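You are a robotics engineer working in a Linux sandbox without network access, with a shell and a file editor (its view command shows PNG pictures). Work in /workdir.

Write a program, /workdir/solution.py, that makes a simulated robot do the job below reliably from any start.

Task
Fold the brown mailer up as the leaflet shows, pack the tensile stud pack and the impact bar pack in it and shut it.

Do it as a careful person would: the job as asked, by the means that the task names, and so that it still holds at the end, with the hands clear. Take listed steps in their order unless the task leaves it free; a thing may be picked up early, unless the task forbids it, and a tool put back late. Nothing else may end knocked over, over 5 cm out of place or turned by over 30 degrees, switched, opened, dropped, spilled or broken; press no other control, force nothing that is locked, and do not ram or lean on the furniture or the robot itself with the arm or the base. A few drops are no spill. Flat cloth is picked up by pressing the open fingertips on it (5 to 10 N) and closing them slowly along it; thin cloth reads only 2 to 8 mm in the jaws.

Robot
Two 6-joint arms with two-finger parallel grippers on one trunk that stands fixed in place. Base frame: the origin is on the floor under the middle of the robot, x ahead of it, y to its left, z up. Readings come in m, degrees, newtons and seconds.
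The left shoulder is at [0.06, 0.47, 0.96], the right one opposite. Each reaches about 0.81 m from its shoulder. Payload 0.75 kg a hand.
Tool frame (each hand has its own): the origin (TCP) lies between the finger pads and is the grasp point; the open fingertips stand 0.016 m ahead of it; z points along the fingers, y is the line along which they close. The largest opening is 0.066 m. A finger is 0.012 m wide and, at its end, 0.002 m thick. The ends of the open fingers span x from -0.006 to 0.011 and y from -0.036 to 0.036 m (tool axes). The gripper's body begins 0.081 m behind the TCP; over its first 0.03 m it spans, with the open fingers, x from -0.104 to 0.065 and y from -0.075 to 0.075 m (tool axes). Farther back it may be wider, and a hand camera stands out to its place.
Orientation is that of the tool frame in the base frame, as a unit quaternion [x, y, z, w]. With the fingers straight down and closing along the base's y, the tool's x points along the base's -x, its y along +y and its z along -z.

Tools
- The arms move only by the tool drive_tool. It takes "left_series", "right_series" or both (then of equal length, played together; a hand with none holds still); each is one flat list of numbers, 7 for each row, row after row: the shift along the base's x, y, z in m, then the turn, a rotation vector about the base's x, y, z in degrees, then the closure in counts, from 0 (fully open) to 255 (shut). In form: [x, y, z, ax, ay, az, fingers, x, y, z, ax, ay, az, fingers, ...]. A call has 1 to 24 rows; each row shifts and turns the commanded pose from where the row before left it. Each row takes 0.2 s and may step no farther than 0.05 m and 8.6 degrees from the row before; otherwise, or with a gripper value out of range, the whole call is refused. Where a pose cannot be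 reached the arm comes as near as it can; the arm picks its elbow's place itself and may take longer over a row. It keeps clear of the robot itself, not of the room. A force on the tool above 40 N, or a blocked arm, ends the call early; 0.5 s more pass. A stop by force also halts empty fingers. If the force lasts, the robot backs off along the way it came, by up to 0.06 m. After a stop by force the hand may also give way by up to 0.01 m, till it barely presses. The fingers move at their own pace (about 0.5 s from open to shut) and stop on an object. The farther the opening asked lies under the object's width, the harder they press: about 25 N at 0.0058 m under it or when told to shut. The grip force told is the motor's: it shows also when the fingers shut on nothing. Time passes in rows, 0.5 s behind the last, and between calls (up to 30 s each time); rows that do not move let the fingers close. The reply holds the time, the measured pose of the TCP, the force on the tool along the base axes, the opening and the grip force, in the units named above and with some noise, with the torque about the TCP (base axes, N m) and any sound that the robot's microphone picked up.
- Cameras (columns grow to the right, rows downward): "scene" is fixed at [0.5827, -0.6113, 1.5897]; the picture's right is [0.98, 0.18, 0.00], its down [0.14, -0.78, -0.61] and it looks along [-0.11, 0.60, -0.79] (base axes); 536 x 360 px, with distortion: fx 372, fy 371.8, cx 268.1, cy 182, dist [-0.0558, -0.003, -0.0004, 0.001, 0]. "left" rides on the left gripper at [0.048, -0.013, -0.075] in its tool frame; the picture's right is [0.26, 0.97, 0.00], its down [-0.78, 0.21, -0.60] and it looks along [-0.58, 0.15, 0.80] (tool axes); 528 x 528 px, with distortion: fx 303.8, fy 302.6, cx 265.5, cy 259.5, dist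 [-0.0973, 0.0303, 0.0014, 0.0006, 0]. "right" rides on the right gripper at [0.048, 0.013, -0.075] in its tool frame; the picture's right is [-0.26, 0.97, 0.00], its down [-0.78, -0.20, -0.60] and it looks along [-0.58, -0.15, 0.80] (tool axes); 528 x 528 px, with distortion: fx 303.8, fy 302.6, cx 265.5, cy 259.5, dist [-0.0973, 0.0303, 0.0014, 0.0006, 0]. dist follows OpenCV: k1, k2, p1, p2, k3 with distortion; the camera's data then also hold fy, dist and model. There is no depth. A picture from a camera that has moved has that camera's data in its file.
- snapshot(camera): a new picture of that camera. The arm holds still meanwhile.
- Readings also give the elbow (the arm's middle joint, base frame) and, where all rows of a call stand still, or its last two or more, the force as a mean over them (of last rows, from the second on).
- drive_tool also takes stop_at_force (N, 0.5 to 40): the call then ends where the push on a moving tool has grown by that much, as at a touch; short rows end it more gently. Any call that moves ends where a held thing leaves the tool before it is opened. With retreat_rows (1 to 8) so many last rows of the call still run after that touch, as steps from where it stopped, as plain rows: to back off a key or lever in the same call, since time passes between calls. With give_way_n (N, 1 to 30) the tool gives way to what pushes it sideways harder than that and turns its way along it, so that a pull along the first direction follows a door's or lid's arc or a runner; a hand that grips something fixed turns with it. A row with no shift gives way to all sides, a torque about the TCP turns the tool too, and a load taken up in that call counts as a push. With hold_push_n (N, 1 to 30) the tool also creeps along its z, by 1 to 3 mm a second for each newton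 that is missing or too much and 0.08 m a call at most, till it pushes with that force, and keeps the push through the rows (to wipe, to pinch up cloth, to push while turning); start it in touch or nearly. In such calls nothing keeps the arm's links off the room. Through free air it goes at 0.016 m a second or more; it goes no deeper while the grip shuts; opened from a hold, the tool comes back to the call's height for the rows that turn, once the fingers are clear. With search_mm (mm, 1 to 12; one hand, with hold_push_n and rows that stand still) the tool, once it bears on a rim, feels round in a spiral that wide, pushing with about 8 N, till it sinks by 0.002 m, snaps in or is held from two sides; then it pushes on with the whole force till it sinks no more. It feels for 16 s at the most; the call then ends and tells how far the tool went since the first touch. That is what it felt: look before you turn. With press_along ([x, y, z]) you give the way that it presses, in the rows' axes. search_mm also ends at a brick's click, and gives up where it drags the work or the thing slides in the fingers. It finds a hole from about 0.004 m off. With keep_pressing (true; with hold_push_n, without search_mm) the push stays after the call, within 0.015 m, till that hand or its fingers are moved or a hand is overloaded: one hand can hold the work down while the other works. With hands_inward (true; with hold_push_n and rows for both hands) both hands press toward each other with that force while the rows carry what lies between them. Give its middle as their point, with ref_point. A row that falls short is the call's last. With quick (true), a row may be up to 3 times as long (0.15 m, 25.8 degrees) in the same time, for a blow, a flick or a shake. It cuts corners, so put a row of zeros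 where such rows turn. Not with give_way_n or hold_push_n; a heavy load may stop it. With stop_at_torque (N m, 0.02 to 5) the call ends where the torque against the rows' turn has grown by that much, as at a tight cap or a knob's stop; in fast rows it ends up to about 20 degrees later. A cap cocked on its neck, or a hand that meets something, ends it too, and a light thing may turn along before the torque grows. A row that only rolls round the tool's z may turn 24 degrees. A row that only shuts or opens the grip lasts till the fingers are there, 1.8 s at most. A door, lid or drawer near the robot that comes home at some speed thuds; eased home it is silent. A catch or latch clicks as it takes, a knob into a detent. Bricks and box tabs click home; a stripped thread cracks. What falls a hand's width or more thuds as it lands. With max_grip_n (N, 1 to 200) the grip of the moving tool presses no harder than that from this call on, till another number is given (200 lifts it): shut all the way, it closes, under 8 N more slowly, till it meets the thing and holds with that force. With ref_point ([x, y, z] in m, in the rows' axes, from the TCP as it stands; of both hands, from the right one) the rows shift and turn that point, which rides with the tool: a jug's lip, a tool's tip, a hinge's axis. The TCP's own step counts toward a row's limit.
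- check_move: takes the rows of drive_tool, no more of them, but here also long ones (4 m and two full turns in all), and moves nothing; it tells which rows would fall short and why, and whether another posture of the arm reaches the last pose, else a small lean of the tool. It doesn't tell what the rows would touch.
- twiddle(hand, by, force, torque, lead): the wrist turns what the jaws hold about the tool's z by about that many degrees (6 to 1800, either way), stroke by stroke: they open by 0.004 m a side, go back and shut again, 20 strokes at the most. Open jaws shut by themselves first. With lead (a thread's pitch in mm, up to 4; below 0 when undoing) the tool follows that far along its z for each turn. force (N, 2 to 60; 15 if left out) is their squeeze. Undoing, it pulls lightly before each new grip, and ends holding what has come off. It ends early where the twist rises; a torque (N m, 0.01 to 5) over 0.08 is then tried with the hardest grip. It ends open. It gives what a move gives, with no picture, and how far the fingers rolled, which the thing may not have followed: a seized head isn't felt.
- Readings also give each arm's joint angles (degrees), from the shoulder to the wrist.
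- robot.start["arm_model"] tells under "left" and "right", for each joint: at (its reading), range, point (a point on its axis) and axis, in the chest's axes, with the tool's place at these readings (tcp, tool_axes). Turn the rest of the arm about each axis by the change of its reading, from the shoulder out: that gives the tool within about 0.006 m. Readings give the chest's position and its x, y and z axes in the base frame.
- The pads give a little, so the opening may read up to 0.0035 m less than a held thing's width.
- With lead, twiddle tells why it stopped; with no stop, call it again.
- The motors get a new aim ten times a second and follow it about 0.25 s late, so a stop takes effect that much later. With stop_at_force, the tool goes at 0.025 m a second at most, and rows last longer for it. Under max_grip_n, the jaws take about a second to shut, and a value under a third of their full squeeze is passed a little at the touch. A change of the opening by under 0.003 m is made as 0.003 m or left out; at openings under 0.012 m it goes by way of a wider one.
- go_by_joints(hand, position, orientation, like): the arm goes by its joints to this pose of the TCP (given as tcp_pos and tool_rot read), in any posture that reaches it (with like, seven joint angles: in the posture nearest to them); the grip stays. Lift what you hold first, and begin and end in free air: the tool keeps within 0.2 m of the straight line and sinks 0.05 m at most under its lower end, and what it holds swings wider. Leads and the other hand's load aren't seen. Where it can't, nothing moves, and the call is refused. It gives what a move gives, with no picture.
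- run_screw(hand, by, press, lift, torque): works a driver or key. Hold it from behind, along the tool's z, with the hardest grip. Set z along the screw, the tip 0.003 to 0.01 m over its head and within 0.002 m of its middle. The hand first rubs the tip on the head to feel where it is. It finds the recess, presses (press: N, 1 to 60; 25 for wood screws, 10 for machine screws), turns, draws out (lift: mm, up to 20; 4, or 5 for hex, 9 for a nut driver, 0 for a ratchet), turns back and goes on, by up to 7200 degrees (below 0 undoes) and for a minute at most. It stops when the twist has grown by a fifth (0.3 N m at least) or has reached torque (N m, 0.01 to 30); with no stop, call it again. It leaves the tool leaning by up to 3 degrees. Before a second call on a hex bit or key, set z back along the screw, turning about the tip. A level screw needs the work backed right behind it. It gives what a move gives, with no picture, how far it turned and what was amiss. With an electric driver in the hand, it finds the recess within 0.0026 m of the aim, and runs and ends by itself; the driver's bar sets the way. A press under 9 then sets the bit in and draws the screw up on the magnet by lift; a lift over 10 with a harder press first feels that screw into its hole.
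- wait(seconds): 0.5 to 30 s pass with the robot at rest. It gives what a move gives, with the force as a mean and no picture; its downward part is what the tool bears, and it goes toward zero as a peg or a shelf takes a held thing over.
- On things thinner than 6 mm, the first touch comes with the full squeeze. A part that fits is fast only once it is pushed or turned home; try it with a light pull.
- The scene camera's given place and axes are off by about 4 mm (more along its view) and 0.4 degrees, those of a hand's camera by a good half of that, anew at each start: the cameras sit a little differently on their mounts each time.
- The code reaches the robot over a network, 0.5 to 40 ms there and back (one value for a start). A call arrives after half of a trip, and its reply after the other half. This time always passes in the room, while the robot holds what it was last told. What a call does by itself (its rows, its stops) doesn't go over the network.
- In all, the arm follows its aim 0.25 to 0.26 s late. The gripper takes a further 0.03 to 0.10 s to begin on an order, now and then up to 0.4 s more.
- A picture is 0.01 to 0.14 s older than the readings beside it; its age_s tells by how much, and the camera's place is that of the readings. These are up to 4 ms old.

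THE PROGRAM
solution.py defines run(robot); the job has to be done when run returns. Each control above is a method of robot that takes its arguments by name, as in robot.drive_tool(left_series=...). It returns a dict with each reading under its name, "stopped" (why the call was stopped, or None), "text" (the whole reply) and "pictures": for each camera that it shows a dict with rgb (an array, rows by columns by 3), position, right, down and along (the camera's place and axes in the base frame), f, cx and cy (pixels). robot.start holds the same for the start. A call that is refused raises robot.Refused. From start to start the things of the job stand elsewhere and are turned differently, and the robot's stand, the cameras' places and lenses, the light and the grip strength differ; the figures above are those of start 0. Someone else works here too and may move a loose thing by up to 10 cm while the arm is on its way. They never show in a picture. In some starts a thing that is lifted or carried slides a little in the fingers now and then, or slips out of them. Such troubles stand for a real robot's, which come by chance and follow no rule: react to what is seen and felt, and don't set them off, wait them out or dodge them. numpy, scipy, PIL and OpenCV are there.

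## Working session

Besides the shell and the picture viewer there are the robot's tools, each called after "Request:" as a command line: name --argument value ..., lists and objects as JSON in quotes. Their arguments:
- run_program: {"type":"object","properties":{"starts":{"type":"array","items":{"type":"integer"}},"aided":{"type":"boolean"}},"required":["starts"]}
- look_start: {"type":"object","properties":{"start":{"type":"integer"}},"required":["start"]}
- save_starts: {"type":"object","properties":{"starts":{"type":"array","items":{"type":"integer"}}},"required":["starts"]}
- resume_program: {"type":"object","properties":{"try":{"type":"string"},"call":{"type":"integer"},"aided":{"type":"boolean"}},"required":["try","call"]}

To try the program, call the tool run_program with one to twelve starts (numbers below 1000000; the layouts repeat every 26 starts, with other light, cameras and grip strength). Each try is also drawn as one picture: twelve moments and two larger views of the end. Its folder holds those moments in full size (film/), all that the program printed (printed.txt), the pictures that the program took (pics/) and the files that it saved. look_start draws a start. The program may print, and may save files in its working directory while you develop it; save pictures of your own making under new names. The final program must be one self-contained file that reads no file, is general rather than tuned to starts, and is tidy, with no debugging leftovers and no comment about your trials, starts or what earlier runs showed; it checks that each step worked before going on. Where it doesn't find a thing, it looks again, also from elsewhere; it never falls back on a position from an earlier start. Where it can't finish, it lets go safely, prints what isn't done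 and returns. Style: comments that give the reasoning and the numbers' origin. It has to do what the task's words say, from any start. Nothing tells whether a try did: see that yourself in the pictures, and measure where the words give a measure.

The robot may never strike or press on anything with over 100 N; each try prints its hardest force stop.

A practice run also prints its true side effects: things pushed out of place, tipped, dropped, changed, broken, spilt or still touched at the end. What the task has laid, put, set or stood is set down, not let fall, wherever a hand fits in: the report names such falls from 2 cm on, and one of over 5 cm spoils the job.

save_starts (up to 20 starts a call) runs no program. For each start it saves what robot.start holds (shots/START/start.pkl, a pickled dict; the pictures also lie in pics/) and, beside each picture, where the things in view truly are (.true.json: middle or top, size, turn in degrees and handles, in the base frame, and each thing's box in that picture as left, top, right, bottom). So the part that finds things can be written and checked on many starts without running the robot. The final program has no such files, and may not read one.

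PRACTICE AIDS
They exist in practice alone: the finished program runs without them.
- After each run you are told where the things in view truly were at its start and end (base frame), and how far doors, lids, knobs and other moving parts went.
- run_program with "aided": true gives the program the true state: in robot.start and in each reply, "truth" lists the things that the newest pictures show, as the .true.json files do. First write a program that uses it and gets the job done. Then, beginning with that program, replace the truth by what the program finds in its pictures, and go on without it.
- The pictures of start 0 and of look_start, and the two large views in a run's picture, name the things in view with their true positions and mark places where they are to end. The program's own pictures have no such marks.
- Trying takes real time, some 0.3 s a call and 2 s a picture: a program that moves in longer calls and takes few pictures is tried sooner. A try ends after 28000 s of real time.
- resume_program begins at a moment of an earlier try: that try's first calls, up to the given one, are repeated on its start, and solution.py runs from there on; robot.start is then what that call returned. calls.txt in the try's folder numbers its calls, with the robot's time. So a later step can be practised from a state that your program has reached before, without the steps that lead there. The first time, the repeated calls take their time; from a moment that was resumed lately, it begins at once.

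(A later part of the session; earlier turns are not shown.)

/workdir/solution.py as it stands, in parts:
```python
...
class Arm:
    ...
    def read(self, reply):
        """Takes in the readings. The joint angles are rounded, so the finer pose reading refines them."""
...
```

```bash
cd /workdir; cmp solution.py old/solution_final18.py && echo "solution.py is the file that ran"; cmp solution.py runs/124_start579/solution.py && echo same_as_run; cat > /tmp/in2.py <<'E'
# for each run, the right-hand picture late in the job that shows the most blue pack and green pack inside brown card
import sys,glob,os,cv2,numpy as np
n=lambda f:int(os.path.basename(f).split('_')[0])
T=[]
for d in sorted(glob.glob('runs/124_start*')):
    F=sorted(glob.glob(d+'/pics/*_right.png'),key=n); last=n(F[-1])
    calls=open(d+'/calls.txt').read().splitlines()
    print(d,[n(f) for f in F[-14:]])
E
python /tmp/in2.py; OMP_NUM_THREADS=1 python dev/inside.py view/inside124.png runs/124_start* 2>&1 | tail -3
```

```text
solution.py is the file that ran
same_as_run
runs/124_start564 [989, 998, 1003, 1007, 1012, 1022, 1029, 1036, 1064, 1068, 1085, 1115, 1124, 1134]
runs/124_start570 [831, 841, 846, 851, 856, 866, 873, 880, 914, 919, 935, 967, 971, 981]
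runs/124_start571 [692, 701, 704, 708, 713, 723, 730, 734, 764, 769, 787, 817, 822, 832]
runs/124_start572 [670, 678, 681, 686, 691, 701, 708, 712, 740, 747, 761, 791, 796, 806]
runs/124_start573 [725, 735, 739, 744, 749, 759, 766, 773, 805, 811, 827, 856, 863, 873]
runs/124_start574 [672, 681, 686, 692, 697, 707, 714, 718, 750, 755, 772, 799, 804, 815]
runs/124_start575 [731, 736, 743, 749, 759, 780, 786, 793, 823, 829, 847, 878, 883, 893]
runs/124_start576 [705, 711, 715, 720, 730, 733, 740, 746, 784, 789, 806, 835, 839, 849]
runs/124_start577 [732, 741, 747, 752, 758, 768, 775, 780, 810, 816, 833, 863, 871, 881]
runs/124_start578 [740, 749, 753, 757, 763, 773, 780, 784, 815, 821, 836, 865, 869, 880]
runs/124_start579 [769, 778, 784, 791, 796, 806, 813, 820, 856, 863, 881, 912, 919, 929]
runs/124_start590 [1094, 1103, 1110, 1115, 1120, 1130, 1137, 1143, 1174, 1179, 1197, 1224, 1229, 1239]
```

View /workdir/view/inside124.png

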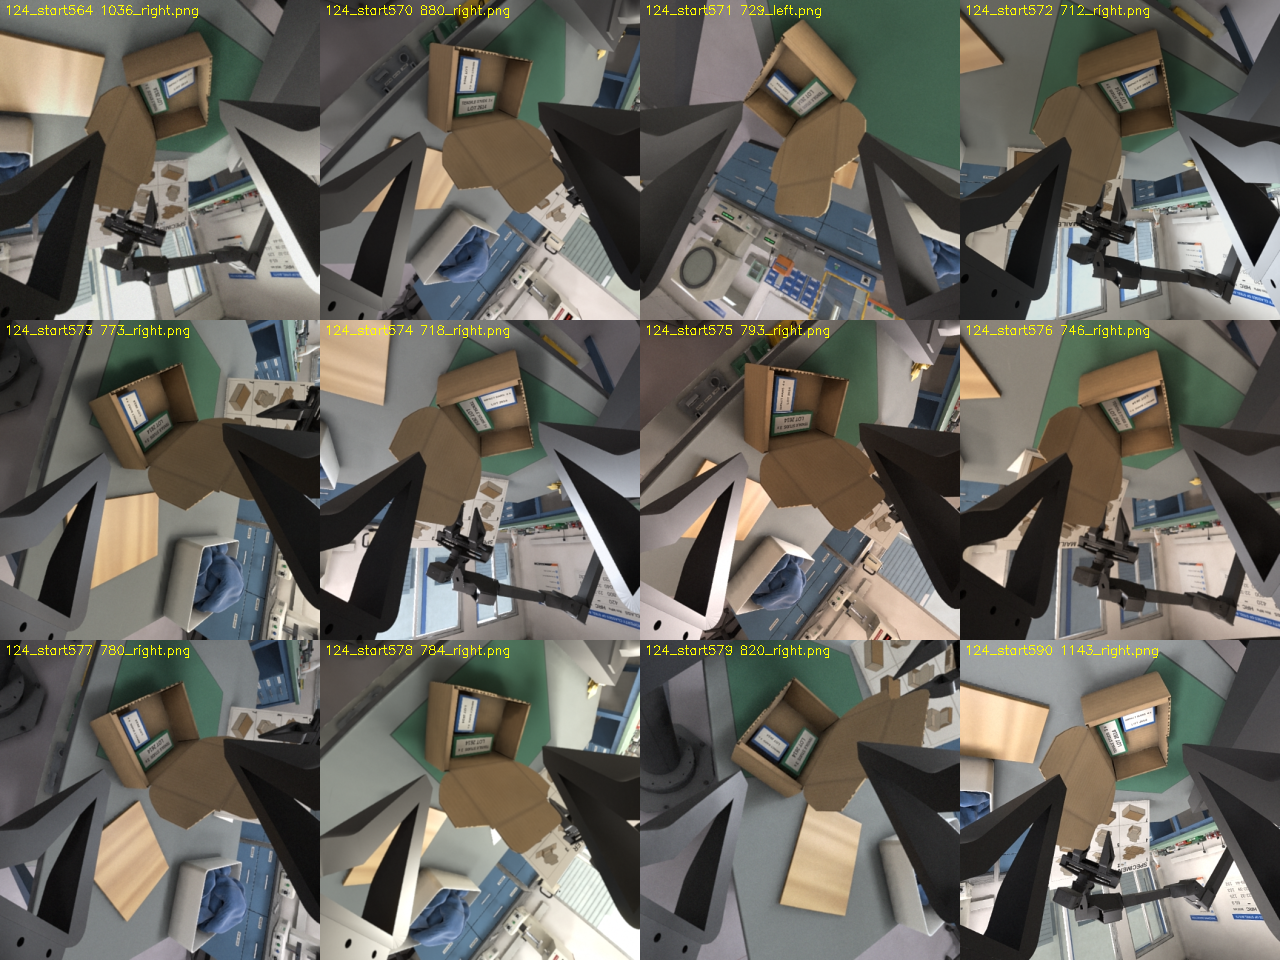

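View /workdir/runs/124_start590/film.png

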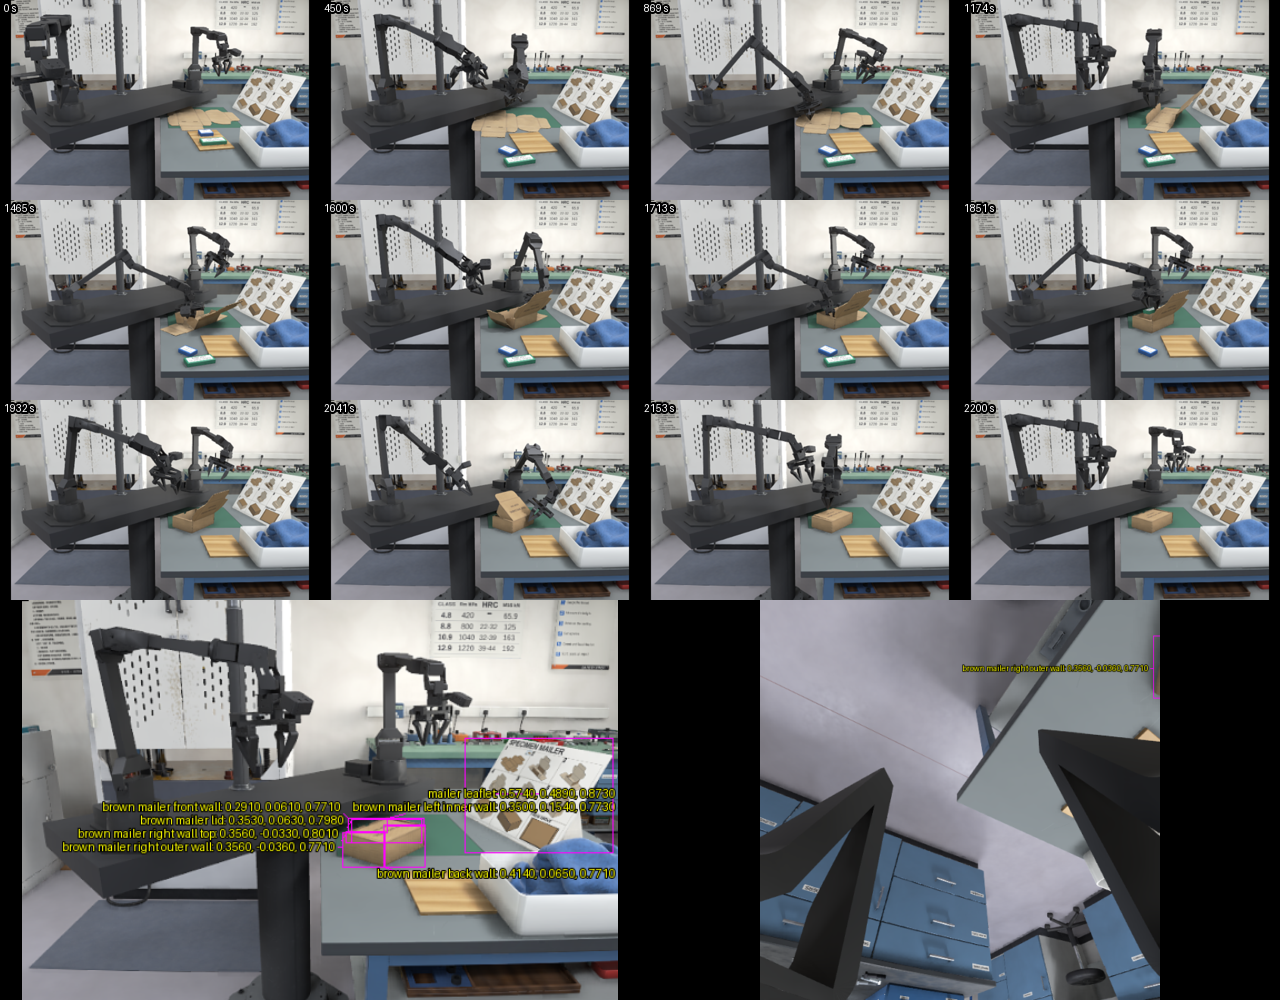

